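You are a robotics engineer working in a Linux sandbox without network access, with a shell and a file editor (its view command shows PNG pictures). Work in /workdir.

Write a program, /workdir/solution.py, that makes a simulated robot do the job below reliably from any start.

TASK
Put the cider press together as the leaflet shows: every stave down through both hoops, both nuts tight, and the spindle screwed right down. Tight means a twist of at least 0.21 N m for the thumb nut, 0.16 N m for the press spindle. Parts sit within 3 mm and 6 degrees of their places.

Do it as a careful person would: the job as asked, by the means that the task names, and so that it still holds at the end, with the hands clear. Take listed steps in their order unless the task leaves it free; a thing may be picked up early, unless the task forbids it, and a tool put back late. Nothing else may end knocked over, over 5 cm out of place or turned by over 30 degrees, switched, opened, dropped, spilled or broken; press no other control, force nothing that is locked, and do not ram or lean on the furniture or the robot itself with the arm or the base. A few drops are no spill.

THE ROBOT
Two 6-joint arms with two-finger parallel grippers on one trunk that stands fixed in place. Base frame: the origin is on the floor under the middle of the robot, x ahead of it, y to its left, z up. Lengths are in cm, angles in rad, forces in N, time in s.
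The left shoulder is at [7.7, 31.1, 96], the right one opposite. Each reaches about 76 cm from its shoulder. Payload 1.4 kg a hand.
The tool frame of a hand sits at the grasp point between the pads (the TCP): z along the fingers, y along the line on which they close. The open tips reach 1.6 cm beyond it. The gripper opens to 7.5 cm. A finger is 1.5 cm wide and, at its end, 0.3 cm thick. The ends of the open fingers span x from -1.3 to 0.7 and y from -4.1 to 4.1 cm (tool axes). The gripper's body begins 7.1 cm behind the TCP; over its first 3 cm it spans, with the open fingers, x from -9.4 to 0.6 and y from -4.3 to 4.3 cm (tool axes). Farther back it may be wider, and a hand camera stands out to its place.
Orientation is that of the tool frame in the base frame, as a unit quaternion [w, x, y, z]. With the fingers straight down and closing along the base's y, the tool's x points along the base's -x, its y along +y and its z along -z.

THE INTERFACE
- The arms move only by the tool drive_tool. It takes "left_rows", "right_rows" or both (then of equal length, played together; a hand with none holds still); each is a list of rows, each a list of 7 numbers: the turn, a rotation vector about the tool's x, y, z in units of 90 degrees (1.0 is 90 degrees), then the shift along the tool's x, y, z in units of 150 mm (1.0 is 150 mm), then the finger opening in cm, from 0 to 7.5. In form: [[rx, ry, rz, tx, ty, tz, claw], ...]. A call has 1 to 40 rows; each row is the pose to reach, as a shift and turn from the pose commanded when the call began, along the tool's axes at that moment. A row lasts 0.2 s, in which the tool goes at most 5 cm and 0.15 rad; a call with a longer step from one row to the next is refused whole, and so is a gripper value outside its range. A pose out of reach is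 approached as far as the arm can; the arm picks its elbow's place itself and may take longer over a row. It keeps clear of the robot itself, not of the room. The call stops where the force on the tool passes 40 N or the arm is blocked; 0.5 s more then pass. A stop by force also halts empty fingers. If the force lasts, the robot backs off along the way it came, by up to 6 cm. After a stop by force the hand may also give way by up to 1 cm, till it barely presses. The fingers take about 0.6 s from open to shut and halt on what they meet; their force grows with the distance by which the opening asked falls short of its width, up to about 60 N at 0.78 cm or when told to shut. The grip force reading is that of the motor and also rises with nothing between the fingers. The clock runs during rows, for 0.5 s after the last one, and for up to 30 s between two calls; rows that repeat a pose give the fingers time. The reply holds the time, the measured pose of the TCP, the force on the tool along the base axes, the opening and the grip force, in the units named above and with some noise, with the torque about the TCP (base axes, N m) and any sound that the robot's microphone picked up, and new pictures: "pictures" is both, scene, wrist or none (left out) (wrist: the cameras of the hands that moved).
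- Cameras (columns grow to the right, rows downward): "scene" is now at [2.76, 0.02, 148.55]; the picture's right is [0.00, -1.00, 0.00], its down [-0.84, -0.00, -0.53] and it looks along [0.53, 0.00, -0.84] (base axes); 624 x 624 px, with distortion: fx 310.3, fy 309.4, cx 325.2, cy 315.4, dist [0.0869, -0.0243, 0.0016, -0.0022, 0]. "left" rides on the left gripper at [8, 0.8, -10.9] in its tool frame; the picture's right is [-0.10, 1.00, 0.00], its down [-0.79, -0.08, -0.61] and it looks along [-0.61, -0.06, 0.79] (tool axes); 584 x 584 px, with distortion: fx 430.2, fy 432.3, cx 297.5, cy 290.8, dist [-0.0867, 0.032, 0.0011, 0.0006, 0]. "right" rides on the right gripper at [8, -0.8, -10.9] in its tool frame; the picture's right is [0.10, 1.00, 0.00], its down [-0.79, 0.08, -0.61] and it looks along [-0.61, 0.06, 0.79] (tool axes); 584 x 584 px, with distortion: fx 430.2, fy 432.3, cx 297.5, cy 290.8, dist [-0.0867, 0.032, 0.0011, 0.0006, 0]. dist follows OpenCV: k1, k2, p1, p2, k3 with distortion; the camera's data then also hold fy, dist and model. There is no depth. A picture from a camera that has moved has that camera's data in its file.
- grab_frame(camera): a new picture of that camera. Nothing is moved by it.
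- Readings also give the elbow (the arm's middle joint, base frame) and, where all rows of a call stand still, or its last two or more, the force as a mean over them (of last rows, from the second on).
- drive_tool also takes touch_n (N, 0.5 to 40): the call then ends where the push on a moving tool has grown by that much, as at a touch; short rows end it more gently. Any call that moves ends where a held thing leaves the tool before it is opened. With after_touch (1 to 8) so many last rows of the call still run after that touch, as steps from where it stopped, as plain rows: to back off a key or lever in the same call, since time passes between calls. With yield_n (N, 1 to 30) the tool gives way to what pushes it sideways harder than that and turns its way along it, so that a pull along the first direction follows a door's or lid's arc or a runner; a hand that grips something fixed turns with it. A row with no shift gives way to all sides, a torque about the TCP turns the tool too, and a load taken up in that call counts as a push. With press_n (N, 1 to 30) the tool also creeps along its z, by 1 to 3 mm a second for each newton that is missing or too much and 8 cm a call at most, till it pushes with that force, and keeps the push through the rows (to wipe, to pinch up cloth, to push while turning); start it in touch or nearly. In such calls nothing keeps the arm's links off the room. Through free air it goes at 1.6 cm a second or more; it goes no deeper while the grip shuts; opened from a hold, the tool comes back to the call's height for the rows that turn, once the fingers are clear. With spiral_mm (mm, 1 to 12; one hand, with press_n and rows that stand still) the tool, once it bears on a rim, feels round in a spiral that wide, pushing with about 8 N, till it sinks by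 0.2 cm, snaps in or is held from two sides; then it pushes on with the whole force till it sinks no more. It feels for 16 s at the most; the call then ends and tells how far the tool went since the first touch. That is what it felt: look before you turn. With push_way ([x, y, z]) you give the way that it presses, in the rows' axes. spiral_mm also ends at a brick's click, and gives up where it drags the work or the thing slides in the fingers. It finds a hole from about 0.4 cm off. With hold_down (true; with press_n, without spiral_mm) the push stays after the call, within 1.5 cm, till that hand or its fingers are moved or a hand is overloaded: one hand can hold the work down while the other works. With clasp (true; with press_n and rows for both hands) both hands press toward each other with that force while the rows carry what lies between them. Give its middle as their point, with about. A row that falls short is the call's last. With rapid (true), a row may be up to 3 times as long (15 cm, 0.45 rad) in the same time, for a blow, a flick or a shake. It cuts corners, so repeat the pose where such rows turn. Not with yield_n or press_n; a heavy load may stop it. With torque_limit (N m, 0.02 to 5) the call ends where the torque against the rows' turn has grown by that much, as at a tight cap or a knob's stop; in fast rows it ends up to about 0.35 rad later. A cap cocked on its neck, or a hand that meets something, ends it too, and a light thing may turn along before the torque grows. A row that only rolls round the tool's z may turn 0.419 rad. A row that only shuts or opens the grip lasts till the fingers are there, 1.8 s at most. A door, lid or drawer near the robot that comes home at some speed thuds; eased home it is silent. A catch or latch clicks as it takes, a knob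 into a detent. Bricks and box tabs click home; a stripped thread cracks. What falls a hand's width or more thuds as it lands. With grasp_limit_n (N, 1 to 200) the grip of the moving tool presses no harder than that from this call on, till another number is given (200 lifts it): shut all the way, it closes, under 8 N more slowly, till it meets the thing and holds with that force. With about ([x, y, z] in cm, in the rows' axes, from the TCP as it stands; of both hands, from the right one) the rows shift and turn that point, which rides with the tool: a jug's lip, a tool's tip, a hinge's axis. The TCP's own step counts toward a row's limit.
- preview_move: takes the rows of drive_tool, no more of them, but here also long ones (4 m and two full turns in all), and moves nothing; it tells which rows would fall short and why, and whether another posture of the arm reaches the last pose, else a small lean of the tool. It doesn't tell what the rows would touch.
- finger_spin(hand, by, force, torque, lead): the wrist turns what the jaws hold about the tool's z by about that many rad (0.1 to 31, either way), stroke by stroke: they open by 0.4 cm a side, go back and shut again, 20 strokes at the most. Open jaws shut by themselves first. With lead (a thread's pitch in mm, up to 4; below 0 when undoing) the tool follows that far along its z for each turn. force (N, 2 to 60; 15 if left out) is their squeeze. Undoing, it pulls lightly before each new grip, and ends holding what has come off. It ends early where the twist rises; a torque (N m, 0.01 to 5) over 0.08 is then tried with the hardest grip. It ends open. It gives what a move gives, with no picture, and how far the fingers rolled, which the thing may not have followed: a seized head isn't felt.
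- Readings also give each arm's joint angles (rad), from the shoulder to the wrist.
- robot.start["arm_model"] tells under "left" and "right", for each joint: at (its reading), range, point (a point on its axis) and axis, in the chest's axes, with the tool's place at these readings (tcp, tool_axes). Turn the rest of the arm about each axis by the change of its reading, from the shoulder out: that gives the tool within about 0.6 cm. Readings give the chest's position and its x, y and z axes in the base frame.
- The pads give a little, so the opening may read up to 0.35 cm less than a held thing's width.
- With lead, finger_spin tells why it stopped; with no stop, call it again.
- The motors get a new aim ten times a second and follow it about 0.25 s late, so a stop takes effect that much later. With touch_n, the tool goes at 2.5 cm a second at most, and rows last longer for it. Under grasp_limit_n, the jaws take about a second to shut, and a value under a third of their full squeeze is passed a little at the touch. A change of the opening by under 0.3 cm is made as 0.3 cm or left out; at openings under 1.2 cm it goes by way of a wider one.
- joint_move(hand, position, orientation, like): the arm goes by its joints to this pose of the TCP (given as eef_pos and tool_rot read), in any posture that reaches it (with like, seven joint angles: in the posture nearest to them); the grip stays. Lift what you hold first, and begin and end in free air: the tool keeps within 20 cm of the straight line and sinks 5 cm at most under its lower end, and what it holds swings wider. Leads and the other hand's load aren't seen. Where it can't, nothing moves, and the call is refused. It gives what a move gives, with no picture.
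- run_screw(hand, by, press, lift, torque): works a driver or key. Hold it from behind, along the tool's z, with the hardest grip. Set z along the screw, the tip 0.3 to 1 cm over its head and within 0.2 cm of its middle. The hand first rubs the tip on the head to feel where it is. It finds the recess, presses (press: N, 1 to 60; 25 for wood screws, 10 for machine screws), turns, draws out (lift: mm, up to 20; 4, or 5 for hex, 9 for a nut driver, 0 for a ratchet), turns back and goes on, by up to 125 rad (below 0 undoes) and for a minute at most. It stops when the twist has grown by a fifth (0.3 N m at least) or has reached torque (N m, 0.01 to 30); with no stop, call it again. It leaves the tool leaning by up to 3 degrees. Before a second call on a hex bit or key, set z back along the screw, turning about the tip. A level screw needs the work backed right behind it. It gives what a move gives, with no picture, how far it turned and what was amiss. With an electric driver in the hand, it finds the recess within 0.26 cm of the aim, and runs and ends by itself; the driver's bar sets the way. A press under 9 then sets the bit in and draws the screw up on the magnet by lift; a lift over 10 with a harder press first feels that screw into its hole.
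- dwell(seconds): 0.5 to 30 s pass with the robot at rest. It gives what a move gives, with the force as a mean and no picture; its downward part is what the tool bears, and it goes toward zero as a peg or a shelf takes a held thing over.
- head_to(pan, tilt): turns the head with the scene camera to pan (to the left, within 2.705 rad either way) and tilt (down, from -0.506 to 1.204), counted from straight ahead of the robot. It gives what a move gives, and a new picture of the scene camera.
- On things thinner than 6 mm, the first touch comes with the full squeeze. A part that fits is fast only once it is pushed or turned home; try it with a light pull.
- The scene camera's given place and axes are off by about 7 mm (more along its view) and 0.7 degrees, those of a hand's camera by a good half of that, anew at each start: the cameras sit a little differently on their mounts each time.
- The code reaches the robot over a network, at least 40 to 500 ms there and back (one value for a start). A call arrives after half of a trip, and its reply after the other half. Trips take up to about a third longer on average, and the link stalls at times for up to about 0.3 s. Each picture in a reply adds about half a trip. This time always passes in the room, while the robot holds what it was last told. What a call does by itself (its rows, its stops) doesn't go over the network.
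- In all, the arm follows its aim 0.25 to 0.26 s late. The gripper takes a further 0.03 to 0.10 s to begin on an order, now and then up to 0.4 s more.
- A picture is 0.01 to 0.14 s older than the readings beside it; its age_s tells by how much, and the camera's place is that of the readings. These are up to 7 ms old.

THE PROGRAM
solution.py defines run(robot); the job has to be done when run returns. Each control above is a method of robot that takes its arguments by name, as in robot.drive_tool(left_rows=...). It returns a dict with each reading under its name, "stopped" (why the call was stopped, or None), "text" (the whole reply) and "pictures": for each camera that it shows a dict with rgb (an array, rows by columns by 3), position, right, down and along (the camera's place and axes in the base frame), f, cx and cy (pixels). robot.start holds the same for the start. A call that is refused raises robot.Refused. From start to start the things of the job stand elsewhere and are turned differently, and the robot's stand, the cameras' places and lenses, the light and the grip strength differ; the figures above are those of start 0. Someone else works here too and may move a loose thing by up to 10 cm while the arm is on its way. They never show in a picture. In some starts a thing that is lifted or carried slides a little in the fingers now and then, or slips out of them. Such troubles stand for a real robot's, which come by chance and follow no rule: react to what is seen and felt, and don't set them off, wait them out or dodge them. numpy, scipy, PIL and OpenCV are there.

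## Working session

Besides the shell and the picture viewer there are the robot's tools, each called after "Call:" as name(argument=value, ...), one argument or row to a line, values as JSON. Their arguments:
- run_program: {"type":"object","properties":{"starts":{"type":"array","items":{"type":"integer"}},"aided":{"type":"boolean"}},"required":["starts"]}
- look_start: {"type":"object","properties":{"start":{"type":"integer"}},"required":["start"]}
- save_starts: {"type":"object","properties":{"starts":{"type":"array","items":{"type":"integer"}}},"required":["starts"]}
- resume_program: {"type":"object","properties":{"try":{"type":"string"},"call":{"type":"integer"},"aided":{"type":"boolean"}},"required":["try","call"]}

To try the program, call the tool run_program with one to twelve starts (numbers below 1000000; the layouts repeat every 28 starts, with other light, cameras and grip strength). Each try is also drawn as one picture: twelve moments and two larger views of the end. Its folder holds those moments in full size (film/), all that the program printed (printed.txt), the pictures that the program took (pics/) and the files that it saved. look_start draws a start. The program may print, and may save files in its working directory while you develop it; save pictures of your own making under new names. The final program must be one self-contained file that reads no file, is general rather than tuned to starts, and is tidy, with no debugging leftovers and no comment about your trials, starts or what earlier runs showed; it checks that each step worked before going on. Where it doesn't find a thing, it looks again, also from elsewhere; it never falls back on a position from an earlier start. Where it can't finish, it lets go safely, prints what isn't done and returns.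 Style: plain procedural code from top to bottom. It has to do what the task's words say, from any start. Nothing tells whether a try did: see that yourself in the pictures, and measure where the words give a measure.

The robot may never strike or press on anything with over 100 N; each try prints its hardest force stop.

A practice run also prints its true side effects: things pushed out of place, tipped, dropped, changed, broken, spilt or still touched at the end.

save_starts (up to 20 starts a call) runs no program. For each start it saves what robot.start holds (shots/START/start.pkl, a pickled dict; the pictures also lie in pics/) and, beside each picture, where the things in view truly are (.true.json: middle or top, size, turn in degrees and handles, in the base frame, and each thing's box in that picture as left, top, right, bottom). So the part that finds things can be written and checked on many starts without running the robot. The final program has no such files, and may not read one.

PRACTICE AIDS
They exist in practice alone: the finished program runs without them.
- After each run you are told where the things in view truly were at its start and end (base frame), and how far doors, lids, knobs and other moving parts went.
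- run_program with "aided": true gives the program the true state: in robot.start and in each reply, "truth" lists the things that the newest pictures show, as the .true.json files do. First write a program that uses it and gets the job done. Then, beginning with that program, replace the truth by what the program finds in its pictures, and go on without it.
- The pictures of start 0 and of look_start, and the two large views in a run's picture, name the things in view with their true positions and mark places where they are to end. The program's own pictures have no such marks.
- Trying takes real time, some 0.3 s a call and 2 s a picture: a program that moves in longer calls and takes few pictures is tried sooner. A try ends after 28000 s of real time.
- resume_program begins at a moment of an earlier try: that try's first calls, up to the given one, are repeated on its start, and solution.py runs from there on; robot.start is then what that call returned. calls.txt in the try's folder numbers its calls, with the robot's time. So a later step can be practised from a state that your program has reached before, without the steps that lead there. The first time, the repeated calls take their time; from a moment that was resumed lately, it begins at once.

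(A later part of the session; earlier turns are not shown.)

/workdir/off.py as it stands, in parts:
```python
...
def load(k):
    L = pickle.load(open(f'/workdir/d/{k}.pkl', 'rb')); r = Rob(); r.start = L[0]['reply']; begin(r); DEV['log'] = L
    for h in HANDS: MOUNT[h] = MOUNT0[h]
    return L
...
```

```bash
cd /workdir; cat f/a.txt | cut -c1-220; for k in 1 12 2; do echo == $k; grep -v 'spot \|truth-b' runs/022_start$k/out.txt | grep -A14 'PLAN hoop' | cut -c1-200 | head -32; done
```

```text
0 The press is put together.
   t=1075 calls=381 pics=205 cpu=67 awk 6.2 drags 3 fetch 0 relays ['plunger', 'spindle', 'beam'] minworth 0.58 drops ['1.2'] strokes ['160', '160', '160', '130'] reach 0
4 Stopped: I cannot reach to put in the spindle
Not done: spindle not in place, spindle not tight
   t=868 calls=311 pics=181 cpu=108 awk 6.2 drags 2 fetch 0 relays ['plunger', 'beam'] minworth 0.44 drops ['1.2', '0.6', '1.2'] strokes ['160', '150', '160'] reach 0
11 Stopped: I cannot reach to put in the sleeve
Not done: beam not in place, spindle not in place, sleeve not in place, nut not in place, nut not in place, spindle not tight, nut not tight, nut not tight
   t=559 calls=172 pics=117 cpu=153 awk 6.3 drags 0 fetch 0 relays [] minworth 0.71 drops [] strokes [] reach 0
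16 The press is put together.
   t=966 calls=329 pics=190 cpu=30 awk 0.6 drags 1 fetch 0 relays ['beam'] minworth 0.34 drops ['1.2'] strokes ['190', '200', '200', '150'] reach 0
17 The press is put together.
   t=1065 calls=396 pics=202 cpu=96 awk 12.5 drags 2 fetch 0 relays ['stave', 'beam'] minworth 0.23 drops ['1.8', '0.6', '1.8', '1.8'] strokes ['60', '180', '60', '120'] reach 0
18 The press is put together.
   t=988 calls=353 pics=194 cpu=24 awk 8.7 drags 1 fetch 0 relays [] minworth 0.35 drops ['0.6', '1.2', '1.8'] strokes ['200', '80', '200', '130'] reach 0
19 The press is put together.
   t=1016 calls=344 pics=194 cpu=40 awk 0.0 drags 2 fetch 0 relays ['hoop'] minworth 0.76 drops [] strokes ['200', '200', '200', '160'] reach 0
20 The press is put together.
   t=1008 calls=342 pics=191 cpu=27 awk 0.0 drags 1 fetch 0 relays ['hoop'] minworth 0.33 drops ['1.2'] strokes ['160', '200', '160', '150'] reach 0
21 The press is put together.
   t=1058 calls=371 pics=202 cpu=89 awk 9.8 drags 3 fetch 0 relays ['sleeve', 'beam'] minworth 0.56 drops ['1.8', '0.6', '0.6'] strokes ['140', '160', '140', '140'] reach 0
22 The press is put together.
   t=983 calls=324 pics=189 cpu=23 awk 0.6 drags 0 fetch 0 relays [] minworth 0.48 drops [] strokes ['200', '150', '200', '150'] reach 0
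23 The press is put together.
   t=981 calls=336 pics=194 cpu=36 awk 0.0 drags 1 fetch 0 relays ['beam'] minworth 0.38 drops [] strokes ['160', '200', '170', '150'] reach 0
24 The press is put together.
   t=1018 calls=367 pics=200 cpu=78 awk 5.4 drags 1 fetch 0 relays ['sleeve', 'beam'] minworth 0.59 drops ['1.2', '0.6'] strokes ['200', '90', '200', '130'] reach 0
25 The press is put together.
   t=1067 calls=369 pics=205 cpu=82 awk 3.6 drags 3 fetch 0 relays ['sleeve', 'hoop', 'beam'] minworth 0.42 drops ['1.2'] strokes ['130', '200', '130', '150'] reach 0
26 Stopped: the arms are in each other's way
Not done: beam not in place, plunger not in place, spindle not in place, sleeve not in place, sleeve not in place, nut not in place, nut not in place, spindle not tight, nut not tight, nut not tight
   t=501 calls=180 pics=111 cpu=57 awk 2.0 drags 3 fetch 0 relays ['hoop', 'plunger'] minworth 0.59 drops ['1.8'] strokes [] reach 0
27 The press is put together.
   t=979 calls=326 pics=191 cpu=26 awk 0.0 drags 1 fetch 0 relays [] minworth 0.09 drops ['1.8', '0.6'] strokes ['200', '160', '200', '150'] reach 0
== 1
[40 100] PLAN hoop right 0.89 1.98 0.00 37.26
[42 109]   see27 r hoo:1861/0.59 |u|=4.6
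[43 113] at grip hoop [0.20 -0.02 0.31 -0.00 -0.00 -0.01] (-4.00 -0.20 0.70)
[44 114] width 1.92 1.98 52.40
[49 124]   see28 r+l hoo:3044/0.57 pan:340/0.18 |u|=4.8
[51 132]   see29 r hoo:1699/0.60 lea:22/0.47 plu:79/0.67 sle:20/0.68 nut:119/0.53 nut:42/0.40 |u|=2.8
[55 138]   see30 r hoo:1857/0.63 |u|=2.1
[55 138] PLAN hoop right 0.92 1.98 0.00 29.46
[57 144]   see31 r hoo:1934/0.63 |u|=4.6
[58 147] at grip hoop [-0.01 0.08 0.00 0.01 0.00 -0.00] (-4.10 -1.10 0.70)
[59 149] width 1.92 1.98 51.80
[65 164]   see32 r+l hoo:2720/0.60 pan:439/0.25 |u|=6.1
[67 169]   see33 r hoo:1506/0.24 plu:140/0.63 sle:59/0.39 nut:95/0.50 nut:17/0.29 |u|=3.5
[67 169]   see34 r hoo:1653/0.59 plu:140/0.63 sle:57/0.43 nut:95/0.50 nut:17/0.30 |u|=3.2
[71 176]   see35 r hoo:2069/0.61 |u|=2.2
[71 176] PLAN hoop right 0.89 1.98 0.00 29.52
[73 180]   see36 r hoo:1989/0.63 |u|=1.9
[74 183] at grip hoop [-0.12 0.37 -0.07 0.01 0.01 0.00] (-2.50 -0.80 0.20)
[75 184] width 1.93 1.98 51.40
[79 191]   see37 r+l hoo:2956/0.62 pan:509/0.26 |u|=2.0
[81 199]   see38 r hoo:1809/0.52 pan:362/0.13 rac:25/0.28 sta:35/0.32 sta:1/0.01 sta:2/0.50 sta:3/0.09 sta:2/0.40 sta:5/0.11 sta:2/0.37 sta:7/0.38 sta:2/0.40 |u|=5.1
[84 204] SOUND {'heard': 'thud'}
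[84 204] newkey heard thud
[85 207]   see39 r hoo:2118/0.06 |u|=1.0
[85 207]   see40 r hoo:2103/0.06 |u|=1.1
[87 211]   see41 r lea:102/0.50 pan:412/0.06 rac:19/0.37 sta:14/0.18 bea:65/0.39 plu:44/0.58 blo:51/0.50 spi:31/0.67 sle:16/0.84 sle:31/0.56 nut:56/0.65 |u|=1.4
[87 211] refuted pan 0.06 412
[87 211]   see42 r pan:406/0.58 lea:102/0.51 rac:16/0.44 sta:14/0.24 bea:49/0.49 plu:44/0.59 blo:51/0.51 spi:31/0.67 sle:16/0.84 sle:31/0.56 nut:56/0.67 |u|=1.0
[89 220]   see43 r lea:27/0.50 pan:120/0.59 plu:50/0.57 sle:5/0.85 nut:57/0.54 |u|=2.1
[92 235]   see44 s lea:129/0.54 pan:262/0.55 rac:84/0.67 sta:27/0.36 sta:28/0.37 sta:27/0.35 sta:28/0.39 sta:28/0.36 sta:28/0.40 sta:28/0.37 sta:29/0.36 sta:28/0.40 sta:29/0.38 bea:87/0.49 plu:63/0.58
== 12
[52 166] PLAN hoop right 0.85 1.98 0.00 45.01
[54 177]   see30 r hoo:1775/0.61 |u|=3.7
[55 180] at grip hoop [0.05 -0.01 -0.03 -0.00 -0.00 -0.00] (-2.50 -0.50 0.30)
[56 181] width 1.95 1.98 57.70
[62 195]   see31 r+l hoo:3375/0.60 pan:231/0.06 |u|=3.4
[64 202]   see32 r hoo:1741/0.64 lea:14/0.51 bea:14/0.32 blo:13/0.42 spi:4/0.10 |u|=1.4
[68 208]   see33 r hoo:1455/0.62 |u|=2.1
[68 208] PLAN hoop right 0.92 1.98 0.00 29.58
[70 211]   see34 r hoo:1980/0.60 |u|=2.1
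[71 214] at grip hoop [0.14 0.18 0.12 0.01 -0.01 0.00] (-3.00 1.00 1.00)
[72 216] width 1.91 1.98 58.00
[78 233]   see35 r+l hoo:2681/0.62 pan:424/0.30 |u|=3.9
[80 239]   see36 r hoo:1482/0.61 |u|=0.5
[84 246]   see37 r hoo:1968/0.60 |u|=1.5
[84 246] PLAN hoop right 0.92 1.98 0.00 29.74
[86 249]   see38 r hoo:2103/0.63 |u|=2.9
[87 252] at grip hoop [0.01 0.13 -0.18 0.00 -0.01 -0.00] (-1.20 1.30 0.10)
[88 253] width 1.93 1.98 57.50
[92 260]   see39 r+l hoo:2902/0.64 pan:478/0.31 |u|=3.0
[95 262]   see40 r+l hoo:2969/0.63 pan:459/0.27 |u|=2.8
[97 269]   see41 r hoo:1733/0.64 lea:41/0.52 spi:31/0.55 sle:13/0.82 |u|=1.7
[101 275]   see42 r hoo:2046/0.63 |u|=1.4
[101 275] PLAN hoop right 0.92 1.98 0.00 29.74
[103 276]   see43 r hoo:2093/0.64 |u|=1.2
[104 279] at grip hoop [0.11 0.16 0.03 0.01 -0.01 0.00] (-0.80 -0.80 1.20)
[105 280] width 1.91 1.98 57.60
[109 288]   see44 r+l hoo:2993/0.63 pan:457/0.29 |u|=2.0
[111 297]   see45 r hoo:1793/0.56 |u|=4.2
[114 300] SOUND {'heard': 'thud'}
[114 300] newkey heard thud
[115 303]   see46 r hoo:2107/0.02 |u|=1.5
[115 303]   see47 r hoo:2049/0.02 |u|=1.7
== 2
[63 163] PLAN hoop right 0.89 1.98 0.00 37.47
[65 173]   see34 r hoo:1807/0.58 |u|=3.2
[66 176] at grip hoop [0.03 -0.09 0.02 0.00 -0.00 -0.00] (-4.60 0.20 0.10)
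[67 177] width 1.93 1.98 56.00
[73 193]   see35 r+l hoo:3457/0.57 pan:393/0.04 |u|=2.5
[75 200]   see36 r hoo:1798/0.59 lea:112/0.54 pan:188/0.10 rac:13/0.40 sta:3/0.02 sta:15/0.19 sta:8/0.13 sta:8/0.27 sta:11/0.17 sta:7/0.13 sta:10/0.14 sta:7/0.13 sta:11/0.15 sta:6/0.39 blo:20/0.26 sle
[79 206]   see37 r hoo:2006/0.13 |u|=1.8
[79 206]   see38 r hoo:2013/0.13 |u|=0.8
[81 209]   see39 r lea:58/0.64 pan:454/0.06 rac:41/0.60 blo:50/0.51 spi:9/0.51 sle:41/0.37 sle:31/0.73 nut:57/0.67 nut:98/0.56 |u|=1.6
[81 209] refuted pan 0.06 454
[81 209]   see40 r pan:458/0.47 lea:57/0.68 rac:42/0.61 blo:39/0.60 spi:5/0.78 sle:41/0.38 sle:31/0.74 nut:57/0.67 nut:98/0.57 |u|=0.9
[83 217]   see41 r lea:78/0.61 pan:488/0.46 sle:55/0.16 sle:39/0.52 nut:13/0.30 nut:88/0.66 |u|=1.8
[83 217] refuted sleeve 0.16 55
[86 236]   see42 s lea:145/0.54 pan:315/0.55 rac:108/0.67 sta:28/0.43 sta:28/0.38 sta:29/0.39 sta:31/0.37 sta:31/0.41 sta:33/0.41 sta:34/0.43 sta:38/0.39 sta:36/0.44 sta:39/0.38 bea:119/0.57 plu:61/0.
[87 244]   see43 s lea:134/0.54 pan:329/0.60 rac:137/0.59 sta:49/0.44 sta:51/0.36 sta:47/0.38 sta:58/0.35 sta:9/0.13 sta:25/0.16 sta:5/0.08 plu:60/0.49 blo:56/0.62 spi:21/0.73 sle:26/0.57 nut:37/0.59 
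```

View /workdir/runs/022_start2/film.png

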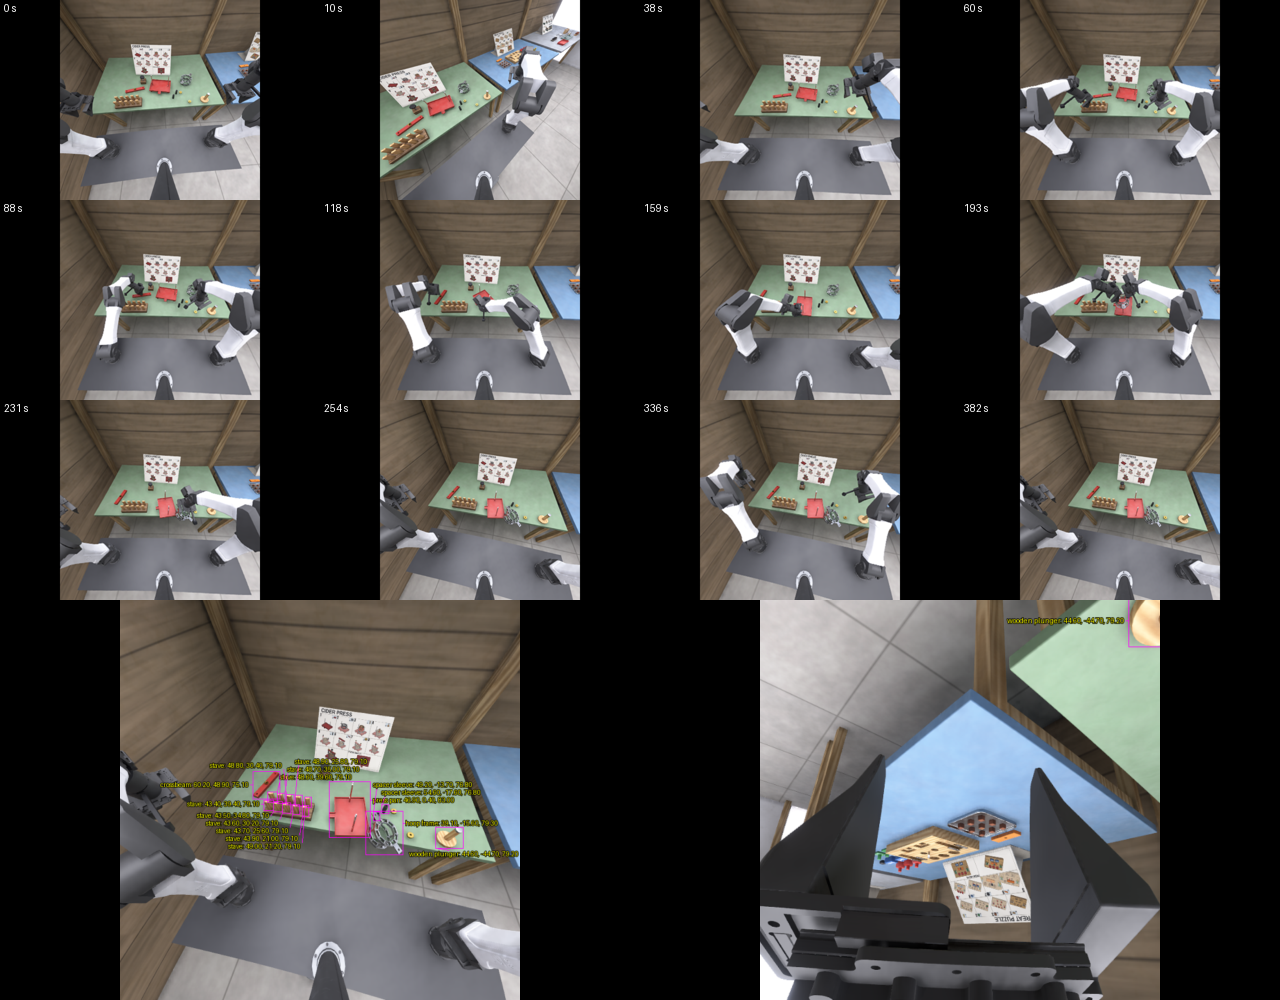

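```bash
cd /workdir && cat > f/t.py <<'E'
import sys; sys.path.insert(0, '/workdir')
from off import *
exec(open('map.py').read())
tiles = []
for k in (1, 12, 2, 3):
    d = pickle.load(open(f'runs/022_start{k}/snap_survey.pkl', 'rb')); T, half = d['NOW']['table']; print(k, T[:3, 3], half * 2, T[0, 3] - half[0])
    g = d['NOW']['green'].T[::-1, ::-1].astype(np.uint8) * 255
    tiles.append(cv2.resize(g, None, fx=2, fy=2, interpolation=0))
cv2.imwrite('v/a.png', np.vstack([np.hstack(tiles[:2]), np.hstack(tiles[2:])]))
E
OMP_NUM_THREADS=1 python f/t.py; python - <<'E'
import cv2, numpy as np
ims=[cv2.resize(cv2.imread(f'/workdir/runs/022_start{k}/o/{n:03d}.jpg'),None,fx=.7,fy=.7,interpolation=cv2.INTER_AREA) for k,n in ((2,35),(12,31))]
cv2.imwrite('/workdir/v/b.png',np.vstack(ims))
E
```

```text
1 [65.50 1.50 74.00] [127.00 147.00] 2.0
12 [37.59 -5.15 74.00] [148.69 152.46] -36.75640106201172
2 [73.50 -32.50 74.00] [131.00 195.00] 8.0
3 [75.47 -13.28 74.00] [130.07 161.10] 10.431922912597656
```

View /workdir/v/a.png

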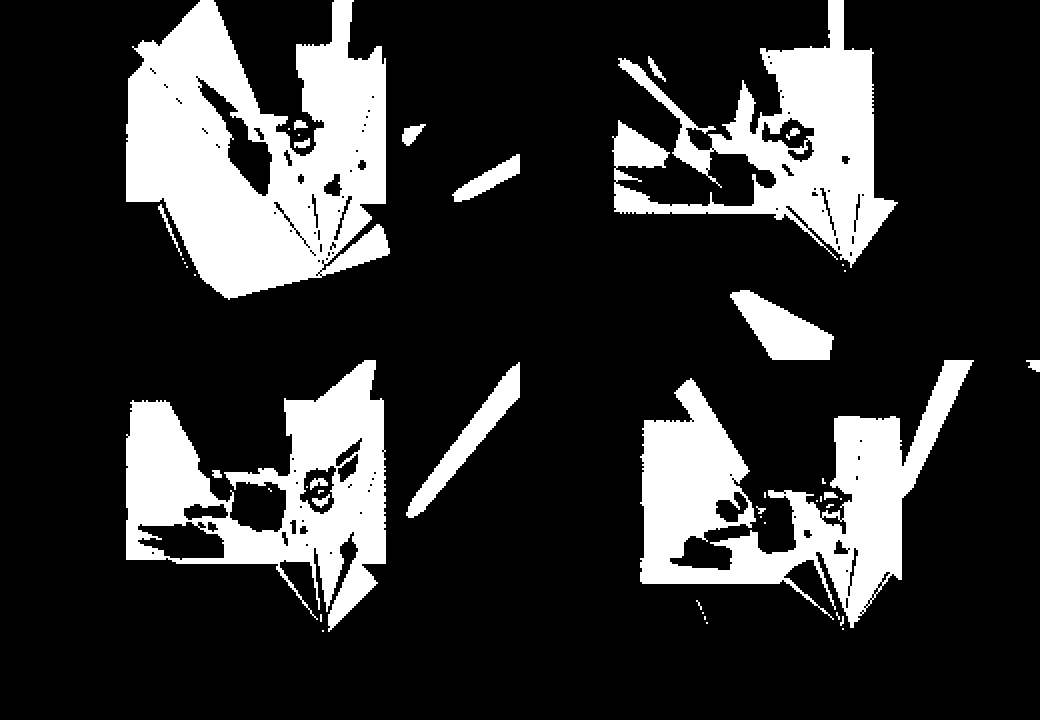

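View /workdir/v/b.png

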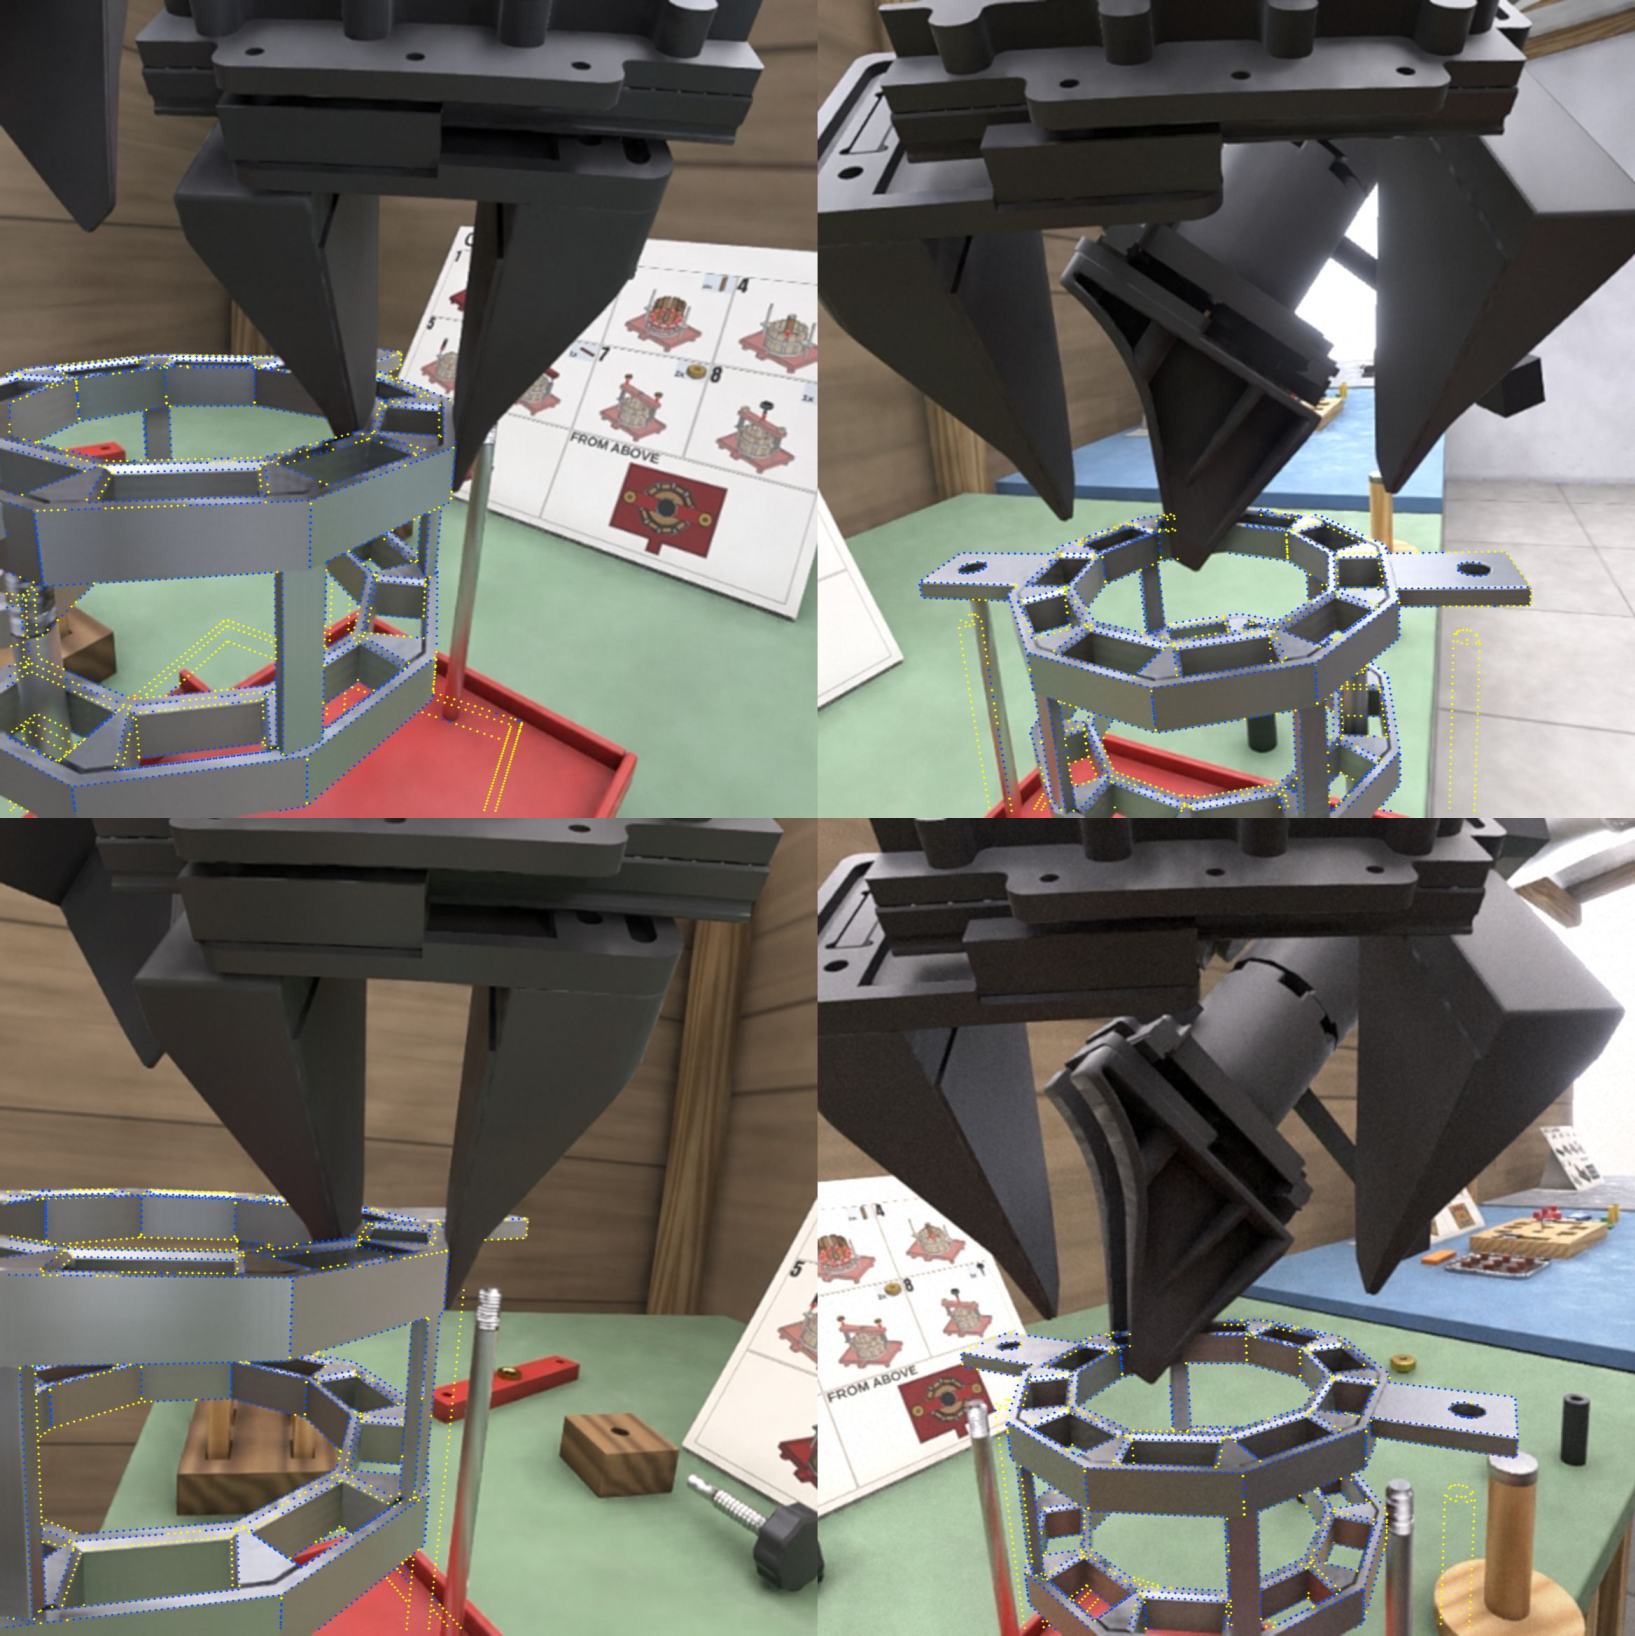

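```bash
cd /workdir && for k in 2 12 1; do echo == $k; sed -n '/SNAPSHOT survey/,/PLAN hoop/p' runs/022_start$k/out.txt | grep -v 'spot ' | sed -E 's/ sta:[0-9]+\/[0-9.]+//g' | cut -c1-190; grep 'truth-b.*hoop' runs/022_start$k/out.txt | head -4; done
```

```text
== 2
[29 66] SNAPSHOT survey call 29 real 82 cpu 16
[29 66] DRAGS 25.43 ((8.50 [-16.45 9.50]) (8.50 [-8.69 2.33])) 0.02 (beam)
[29 66] clear hoop False 0 0
[29 66] clear beam True 40 3
[29 66] RELAY beam left 0.57 [61.66 25.70 74.00] [59.88 48.24 74.00]
[31 82]   see25 l bea:243/0.75 |u|=2.1
[31 82]     truth-belief beam [0.84 0.51 -0.05] tilt 0 pan [0.95 0.38 0.02]
[32 85] at grip beam [-0.01 0.09 0.14 -0.00 -0.00 -0.00] (-3.80 0.60 0.90)
[33 85] newkey left_mean force [-1.17, 0.67, 0.93]
[33 85] newkey right_mean force [-0.65, -0.01, 0.07]
[33 86] width 2.31 2.40 55.60
[36 91]   see26 l bea:252/0.69 lea:77/0.59 |u|=1.6
[36 91]     truth-belief beam [0.84 0.66 0.21] tilt 1 pan [0.95 0.38 0.02]
[40 97]   see27 l bea:253/0.73 |u|=1.5
[40 97]     truth-belief beam [0.40 0.61 -0.05] tilt 0 pan [0.82 0.52 0.02]
[40 97] clear plunger False 0 0
[40 97] clear spindle False 0 0
[40 97] clear sleeve False 0 0
[40 97] clear sleeve False 0 0
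[40 97] clear nut False 0 0
[40 97] clear nut False 0 0
[40 97] DRAG 8.50 [-16.45 9.50 0.00] (right 0.10)
[42 107]   see28 r pan:431/0.67 |u|=1.9
[43 110] at grip pan [0.11 -0.06 0.12 0.00 -0.01 -0.01] (-1.20 -0.80 2.40)
[44 111] width 0.77 0.78 55.60
[45 111] newkey stopped in row 27 (right hand) the held thing left the tool; the commanded pose is now the measured one
[45 118] STOP (right) stopped in row 27 (right hand): the held thing left the tool; the commanded pose is now the measured one ((2.10 2.10 -1.80))
[45 118] pulled (2.10 2.10 -1.80) [-0.00 0.00 -0.00 0.00 -0.00 -0.00]
[51 131]   see29 l lea:56/0.54 pan:657/0.25 rac:1/0.01 hoo:185/0.41 blo:78/0.63 spi:55/0.48 sle:47/0.72 sle:32/0.63 nut:31/0.65 |u|=3.9
[51 131] pan at [54.45 2.26 73.98] [1.86 -1.57 0.00 0.00 -0.00 0.03] 11.74
[51 131] DRAG 8.50 [-11.59 3.11 0.00] (left 0.10)
[53 140]   see30 l pan:571/0.23 |u|=2.1
[53 140]   see31 l pan:547/0.65 |u|=3.0
[53 140] DRAG 8.50 [-12.99 7.50 0.00] (left 0.10)
[55 148]   see32 l pan:565/0.64 |u|=2.8
[56 151] at grip pan [0.21 0.06 -0.00 0.01 -0.00 0.00] (-1.70 1.00 0.40)
[57 152] width 0.77 0.78 55.70
[58 152] newkey stopped in row 21 (left hand) the held thing left the tool; the commanded pose is now the measured one
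[58 157] STOP (left) stopped in row 21 (left hand): the held thing left the tool; the commanded pose is now the measured one ((1.30 -0.60 -0.50))
[58 157] pulled (1.30 -0.60 -0.50) [-0.00 -0.00 0.00 -0.00 0.00 -0.00]
[63 163]   see33 l lea:62/0.61 pan:756/0.08 rac:9/0.48 hoo:591/0.43 plu:18/0.40 sle:41/0.26 sle:37/0.62 nut:13/0.44 nut:27/0.56 |u|=3.6
[63 163] pan at [44.07 3.01 73.98] [-0.04 -1.45 0.00 0.00 0.00 0.05] 0.00
[63 163] SNAPSHOT pan call 63 real 210 cpu 50
[63 163] PLAN hoop right 0.89 1.98 0.00 37.47
[5 12]     truth-belief hoop [1.85 -0.23 0.01] tilt 0 pan [1.12 0.31 0.02]
[65 173]     truth-belief hoop [1.27 0.30 0.01] tilt 0 pan [4.97 -1.51 0.02]
[73 193]     truth-belief hoop [1.15 0.39 0.12] tilt 1 pan [4.96 -1.53 0.02]
[75 200]     truth-belief hoop [1.15 0.15 -0.10] tilt 7 pan [3.05 -4.02 0.02]
== 12
[29 66] SNAPSHOT survey call 29 real 85 cpu 17
[29 66] DRAGS 4.53 ((8.50 [-9.50 -16.45])) 0.00 (plunger)
[29 66] clear hoop False 0 0
[29 66] clear beam False 0 0
[29 66] clear plunger True 40 40
[29 66] RELAY plunger left 0.92 [48.90 5.61 74.00] [-25.92 -3.41 74.00]
[31 99]   see25 l plu:177/0.61 |u|=1.4
[31 99]     truth-belief plunger [0.85 -0.08 -0.05] tilt 0 pan [0.95 -0.02 0.00]
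[32 102] at grip plunger [0.07 0.07 -0.07 0.00 0.00 0.00] (-2.80 0.80 0.10)
[33 102] newkey left_mean force [-2.54, 1.43, -0.01]
[33 102] newkey right_mean force [0.01, -0.15, 0.1]
[33 103] width 2.34 2.38 57.90
[37 125]   see26 l plu:231/0.50 sle:22/0.82 nut:43/0.54 |u|=1.7
[37 125]     truth-belief plunger [0.88 -0.12 -0.05] tilt 0 pan [0.95 -0.03 0.00]
[41 131]   see27 l plu:192/0.54 |u|=0.8
[41 131]     truth-belief plunger [0.86 -0.05 -0.05] tilt 0 pan [1.02 0.02 0.00]
[41 131] clear spindle False 0 0
[41 131] clear sleeve False 0 0
[41 131] clear sleeve False 0 0
[41 131] clear nut False 0 0
[41 131] clear nut False 0 0
[41 131] DRAG 8.50 [-8.49 -8.49 0.00] (right 0.10)
[44 150]   see28 r pan:745/0.54 |u|=1.9
[45 153] at grip pan [0.12 -0.08 0.15 0.00 -0.01 0.00] (-1.00 -2.30 1.10)
[46 154] width 0.78 0.78 57.80
[47 154] newkey stopped in row 18 (right hand) the held thing left the tool; the commanded pose is now the measured one
[47 158] STOP (right) stopped in row 18 (right hand): the held thing left the tool; the commanded pose is now the measured one ((1.80 1.80 -1.10))
[47 158] pulled (1.80 1.80 -1.10) [-0.00 -0.00 -0.00 0.00 -0.00 0.00]
[52 166]   see29 l lea:62/0.46 pan:723/0.28 hoo:663/0.42 plu:65/0.42 sle:35/0.61 nut:7/0.26 |u|=3.4
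[52 166] pan at [38.37 15.47 73.99] [0.85 0.99 0.00 -0.00 -0.00 0.03] 1.34
[52 166] SNAPSHOT pan call 52 real 231 cpu 72
[52 166] PLAN hoop right 0.85 1.98 0.00 45.01
[5 13]     truth-belief hoop [1.81 -0.21 0.02] tilt 0 pan [0.98 0.10 0.00]
[54 177]     truth-belief hoop [1.05 -0.33 0.02] tilt 0 pan [2.85 0.63 0.00]
[62 195]     truth-belief hoop [1.19 0.02 0.33] tilt 1 pan [2.85 0.61 0.00]
[64 202]     truth-belief hoop [1.13 -0.51 0.24] tilt 0 pan [2.83 0.61 0.00]
== 1
[30 68] SNAPSHOT survey call 30 real 82 cpu 16
[30 68] DRAGS 10.02 ((-8.50 [-8.69 2.33])) 0.00 ()
[30 68] clear hoop False 0 0
[30 68] clear beam False 0 0
[30 68] clear plunger False 0 0
[30 68] clear spindle False 0 0
[30 68] clear sleeve False 0 0
[30 68] clear sleeve False 0 0
[30 68] clear nut False 0 0
[30 68] clear nut False 0 0
[30 68] DRAG -8.50 [-8.69 2.33 0.00] (left 0.10)
[32 85]   see25 l pan:498/0.64 |u|=2.1
[33 88] at grip pan [-0.12 0.04 0.13 -0.01 -0.00 -0.00] (-3.90 0.80 0.70)
[34 88] newkey left_mean force [-0.03, 0.0, 0.38]
[34 88] newkey right_mean force [-1.65, -1.13, -0.31]
[34 90] width 0.78 0.78 52.30
[35 90] newkey stopped in row 16 (left hand) the held thing left the tool; the commanded pose is now the measured one
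[35 94] STOP (left) stopped in row 16 (left hand): the held thing left the tool; the commanded pose is now the measured one ((2.60 0.00 -0.80))
[35 94] pulled (2.60 0.00 -0.80) [0.00 -0.00 -0.00 -0.00 -0.00 0.00]
[40 100]   see26 l lea:35/0.57 pan:709/0.22 hoo:417/0.48 plu:41/0.37 blo:28/0.70 sle:26/0.64 sle:38/0.70 nut:32/0.36 nut:24/0.45 |u|=2.8
[40 100] pan at [44.57 3.30 73.97] [-0.14 -0.71 0.00 0.00 -0.00 0.15] 0.00
[40 100] SNAPSHOT pan call 40 real 139 cpu 33
[40 100] PLAN hoop right 0.89 1.98 0.00 37.26
[5 13]     truth-belief hoop [1.32 0.38 0.02] tilt 0 pan [0.63 0.78 0.02]
[42 109]     truth-belief hoop [1.01 0.52 0.02] tilt 0 pan [5.46 1.52 0.02]
[49 124]     truth-belief hoop [0.84 0.38 0.33] tilt 7 pan [5.48 1.49 0.02]
[51 132]     truth-belief hoop [0.82 0.49 0.05] tilt 1 pan [5.49 1.49 0.02]
```

```bash
cd /workdir && grep -v 'spot \|truth-b\|  see' runs/022_start3/out.txt | cut -c1-150 | awk '!/turn |gauge /' | grep -v 'at grip\|width' | head -150
```

```text
[7 27] newkey taken 
[27 60] SNAPSHOT survey call 27 real 79 cpu 17
[27 60] DRAGS 12.23 ((8.50 [-11.59 3.11])) 0.00 ()
[27 60] clear hoop False 0 0
[27 60] clear beam False 0 0
[27 60] clear plunger False 0 0
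[27 60] clear spindle False 0 0
[27 60] clear sleeve False 0 0
[27 60] clear sleeve False 0 0
[27 60] clear nut False 0 0
[27 60] clear nut False 0 0
[27 60] DRAG 8.50 [-11.59 3.11 0.00] (left 0.10)
[31 80] newkey left_mean force [-2.27, 1.08, 0.57]
[31 80] newkey right_mean force [0.55, -0.06, 0.04]
[32 85] pulled (9.40 -0.50 -0.50) [2.60 0.64 0.14 0.03 -0.10 0.07]
[37 95] pan at [45.63 1.19 73.98] [0.16 -0.90 0.00 -0.00 0.00 -0.03] 2.00
[37 95] DRAG -8.50 [-2.12 2.12 0.00] (left 0.10)
[42 109] pulled (10.70 -0.50 -0.80) [1.34 0.42 0.27 -0.01 -0.02 0.06]
[47 115] pan at [44.95 2.87 73.98] [0.13 -0.31 0.00 -0.00 -0.00 0.02] 0.47
[47 115] SNAPSHOT pan call 47 real 168 cpu 41
[47 115] PLAN hoop right 0.92 1.98 0.00 29.99
[53 139] PLAN hoop right 0.92 1.98 0.00 22.49
[66 170] over hoop (0.41 9.96 0.01)
[67 172] near hoop (0.41 9.63 0.01)
[69 175] near hoop (0.29 9.66 0.01)
[71 178] near hoop (0.27 9.74 0.01)
[73 183] felt hoop (0.16 8.37 0.01) (0.40 0.40 -1.60)
[75 183] in hoop (0.17 8.31 0.01) True
[76 189] down hoop (0.11 0.20 0.00) (0.80 0.60 0.90)
[80 192] SEATED hoop True (0.10 0.09 0.00)
[80 192] SNAPSHOT hoop call 80 real 250 cpu 51
[80 192] slots (0.69 0.89 0.89 0.89 0.65 0.73 0.89 0.89 0.73 0.73)
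[80 192] PLAN stave left 0.87 2.30 0.00 37.39
[93 217] over stave (0.17 6.96 0.01)
[94 219] near stave (0.10 6.60 0.00)
[95 222] felt stave (0.03 5.29 0.00) (-0.20 0.20 -0.10)
[97 222] in stave (0.03 5.29 0.00) True
[98 226] down stave (0.12 0.06 0.00) (0.40 -0.30 1.20)
[102 230] SEATED stave True (0.05 0.02 0.00)
[102 230] PLAN stave left 0.80 1.20 0.00 52.46
[113 252] over stave (0.14 6.92 0.00)
[114 254] near stave (0.17 6.56 0.00)
[116 257] near stave (0.07 6.63 0.00)
[117 260] felt stave (0.07 5.23 0.00) (-1.30 1.00 -0.10)
[119 260] in stave (0.04 5.25 0.00) True
[120 264] down stave (0.16 0.27 0.01) (-0.10 -0.10 0.40)
[124 268] SEATED stave True (0.03 0.02 0.00)
[124 268] PLAN stave left 0.90 2.30 0.00 29.92
[135 286] over stave (0.08 6.75 0.00)
[136 287] near stave (0.08 6.47 0.00)
[137 290] felt stave (0.04 5.39 0.00) (0.20 -0.70 0.10)
[139 290] in stave (0.02 5.40 0.00) True
[140 294] down stave (0.06 0.18 0.00) (-2.60 1.10 0.00)
[144 298] SEATED stave True (0.02 0.02 0.00)
[144 298] PLAN stave left 0.59 2.30 1.20 37.42
[155 315] over stave (0.07 7.11 0.00)
[156 317] near stave (0.07 6.63 0.00)
[157 320] felt stave (0.03 5.17 0.00) (-0.50 0.10 0.60)
[159 320] in stave (0.05 5.16 0.00) True
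[160 324] down stave (0.07 1.35 0.01) (0.20 0.10 0.40)
[164 327] SEATED stave True (0.04 0.02 0.00)
[164 327] PLAN stave left 0.77 1.20 0.00 29.94
[177 357] over stave (0.10 6.90 0.01)
[178 359] near stave (0.12 6.50 0.01)
[179 362] felt stave (0.03 5.23 0.00) (0.90 -1.00 0.60)
[181 362] in stave (0.08 5.24 0.01) True
[182 366] down stave (0.07 0.14 0.01) (-0.10 -0.80 1.30)
[186 370] SEATED stave True (0.02 0.02 0.00)
[186 370] PLAN stave left 0.90 1.20 0.00 29.94
[199 400] over stave (0.04 7.04 0.01)
[200 402] near stave (0.09 6.64 0.00)
[201 405] felt stave (0.01 5.32 0.00) (0.10 0.10 -0.30)
[203 405] in stave (0.04 5.30 0.01) True
[204 409] down stave (0.08 0.27 0.00) (-0.40 0.50 1.20)
[208 412] SEATED stave True (0.02 0.01 0.00)
[208 412] PLAN stave left 0.89 1.20 0.00 29.93
[220 434] over stave (0.17 6.90 0.00)
[221 435] near stave (0.09 6.55 0.00)
[222 438] felt stave (0.08 5.22 0.00) (0.00 0.80 1.10)
[224 438] in stave (0.07 5.27 0.00) True
[225 442] down stave (0.10 0.21 0.00) (-0.50 0.30 1.10)
[229 446] SEATED stave True (0.03 0.01 0.00)
[229 446] PLAN stave left 0.90 1.20 0.00 22.49
[242 472] over stave (0.13 6.94 0.00)
[243 474] near stave (0.11 6.49 0.00)
[244 477] felt stave (0.04 5.22 0.00) (1.10 -0.80 0.70)
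[246 477] in stave (0.05 5.22 0.00) True
[247 481] down stave (0.13 0.14 0.00) (0.20 0.20 0.30)
[251 484] SEATED stave True (0.03 0.01 0.00)
[251 484] PLAN stave left 0.88 1.20 0.00 22.45
[264 513] over stave (0.19 6.80 0.01)
[265 515] near stave (0.12 6.46 0.01)
[266 518] felt stave (0.10 5.19 0.00) (-1.90 0.80 -0.90)
[268 518] in stave (0.12 5.25 0.01) True
[269 522] down stave (0.04 0.17 0.01) (0.10 0.40 -0.10)
[273 526] SEATED stave True (0.05 0.02 0.00)
[273 526] PLAN stave left 0.88 1.20 0.00 22.47
[284 544] over stave (0.06 6.90 0.00)
[285 546] near stave (0.07 6.64 0.00)
[286 550] felt stave (0.12 5.20 0.00) (2.70 -1.10 0.60)
[288 550] in stave (0.09 5.23 0.00) True
[289 554] down stave (0.03 0.26 0.00) (0.40 0.30 0.00)
[293 557] SEATED stave True (0.02 0.03 0.00)
[293 557] SNAPSHOT stave call 293 real 682 cpu 75
[293 557] PLAN plunger right 0.92 2.38 0.00 22.50
[306 584] over plunger (0.21 6.84 0.01)
[307 586] near plunger (0.16 6.43 0.01)
[309 589] near plunger (0.12 6.56 0.00)
[310 592] felt plunger (0.14 5.10 0.00) (2.60 2.10 -0.40)
[312 592] in plunger (0.08 5.07 0.01) True
[313 597] down plunger (0.12 0.29 0.00) (-0.50 0.40 -1.20)
[317 600] SEATED plunger True (0.05 0.08 0.00)
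[317 600] SNAPSHOT plunger call 317 real 736 cpu 78
[317 600] PLAN sleeve left 0.90 1.96 0.00 37.47
[330 626] over sleeve (0.13 9.34 0.01)
[331 627] near sleeve (0.07 8.92 0.00)
[332 630] felt sleeve (0.02 7.85 0.00) (0.90 -0.80 0.30)
[334 630] in sleeve (0.02 7.86 0.00) True
[335 635] down sleeve (0.04 0.27 0.00) (0.10 -0.50 0.10)
[339 639] SEATED sleeve True (0.08 0.06 0.00)
[339 639] PLAN sleeve right 0.92 1.96 0.00 22.52
[352 664] over sleeve (0.09 9.38 0.00)
[353 666] near sleeve (0.10 9.06 0.00)
[354 669] felt sleeve (0.03 7.85 0.00) (1.20 0.20 0.20)
[356 669] in sleeve (0.00 7.88 0.00) True
[357 674] down sleeve (0.07 0.26 0.01) (0.20 -0.20 1.40)
[361 678] SEATED sleeve True (0.05 0.06 0.01)
[361 678] SNAPSHOT sleeve call 361 real 827 cpu 84
[361 678] PLAN beam left 0.90 3.20 0.00 22.48
[374 704] over beam (0.32 3.73 0.02)
[375 705] near beam (0.17 3.46 0.01)
[377 708] near beam (0.25 3.46 0.01)
[379 712] near beam (0.21 3.41 0.01)
[381 717] felt beam (0.16 2.22 0.01) (1.10 -0.70 -2.20)
[383 717] in beam (0.13 2.19 0.01) True
[384 720] down beam (0.09 0.05 0.00) (3.70 -2.40 0.30)
[388 723] SEATED beam True (0.08 0.08 0.00)
[388 723] SNAPSHOT beam call 388 real 894 cpu 86
[388 723] PLAN nut right 0.78 3.00 0.72 37.49
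[401 750] over nut (0.04 1.87 0.01)
[402 752] near nut (0.05 1.53 0.01)
[403 755] felt nut (0.08 0.61 0.00) (1.40 1.60 1.00)
[405 755] in nut (0.17 0.61 0.00) True
[406 756] down nut (0.17 0.63 0.00) (-4.30 -4.10 -4.70)
[410 760] SEATED nut True (0.02 0.69 0.00)
[410 760] PLAN nut right 0.82 3.00 0.72 15.00
[423 785] over nut (0.12 2.11 0.00)
[424 786] near nut (0.09 1.74 0.00)
[425 789] felt nut (0.04 0.69 0.00) (1.30 2.30 3.80)
[427 789] in nut (0.05 0.69 0.00) True
```

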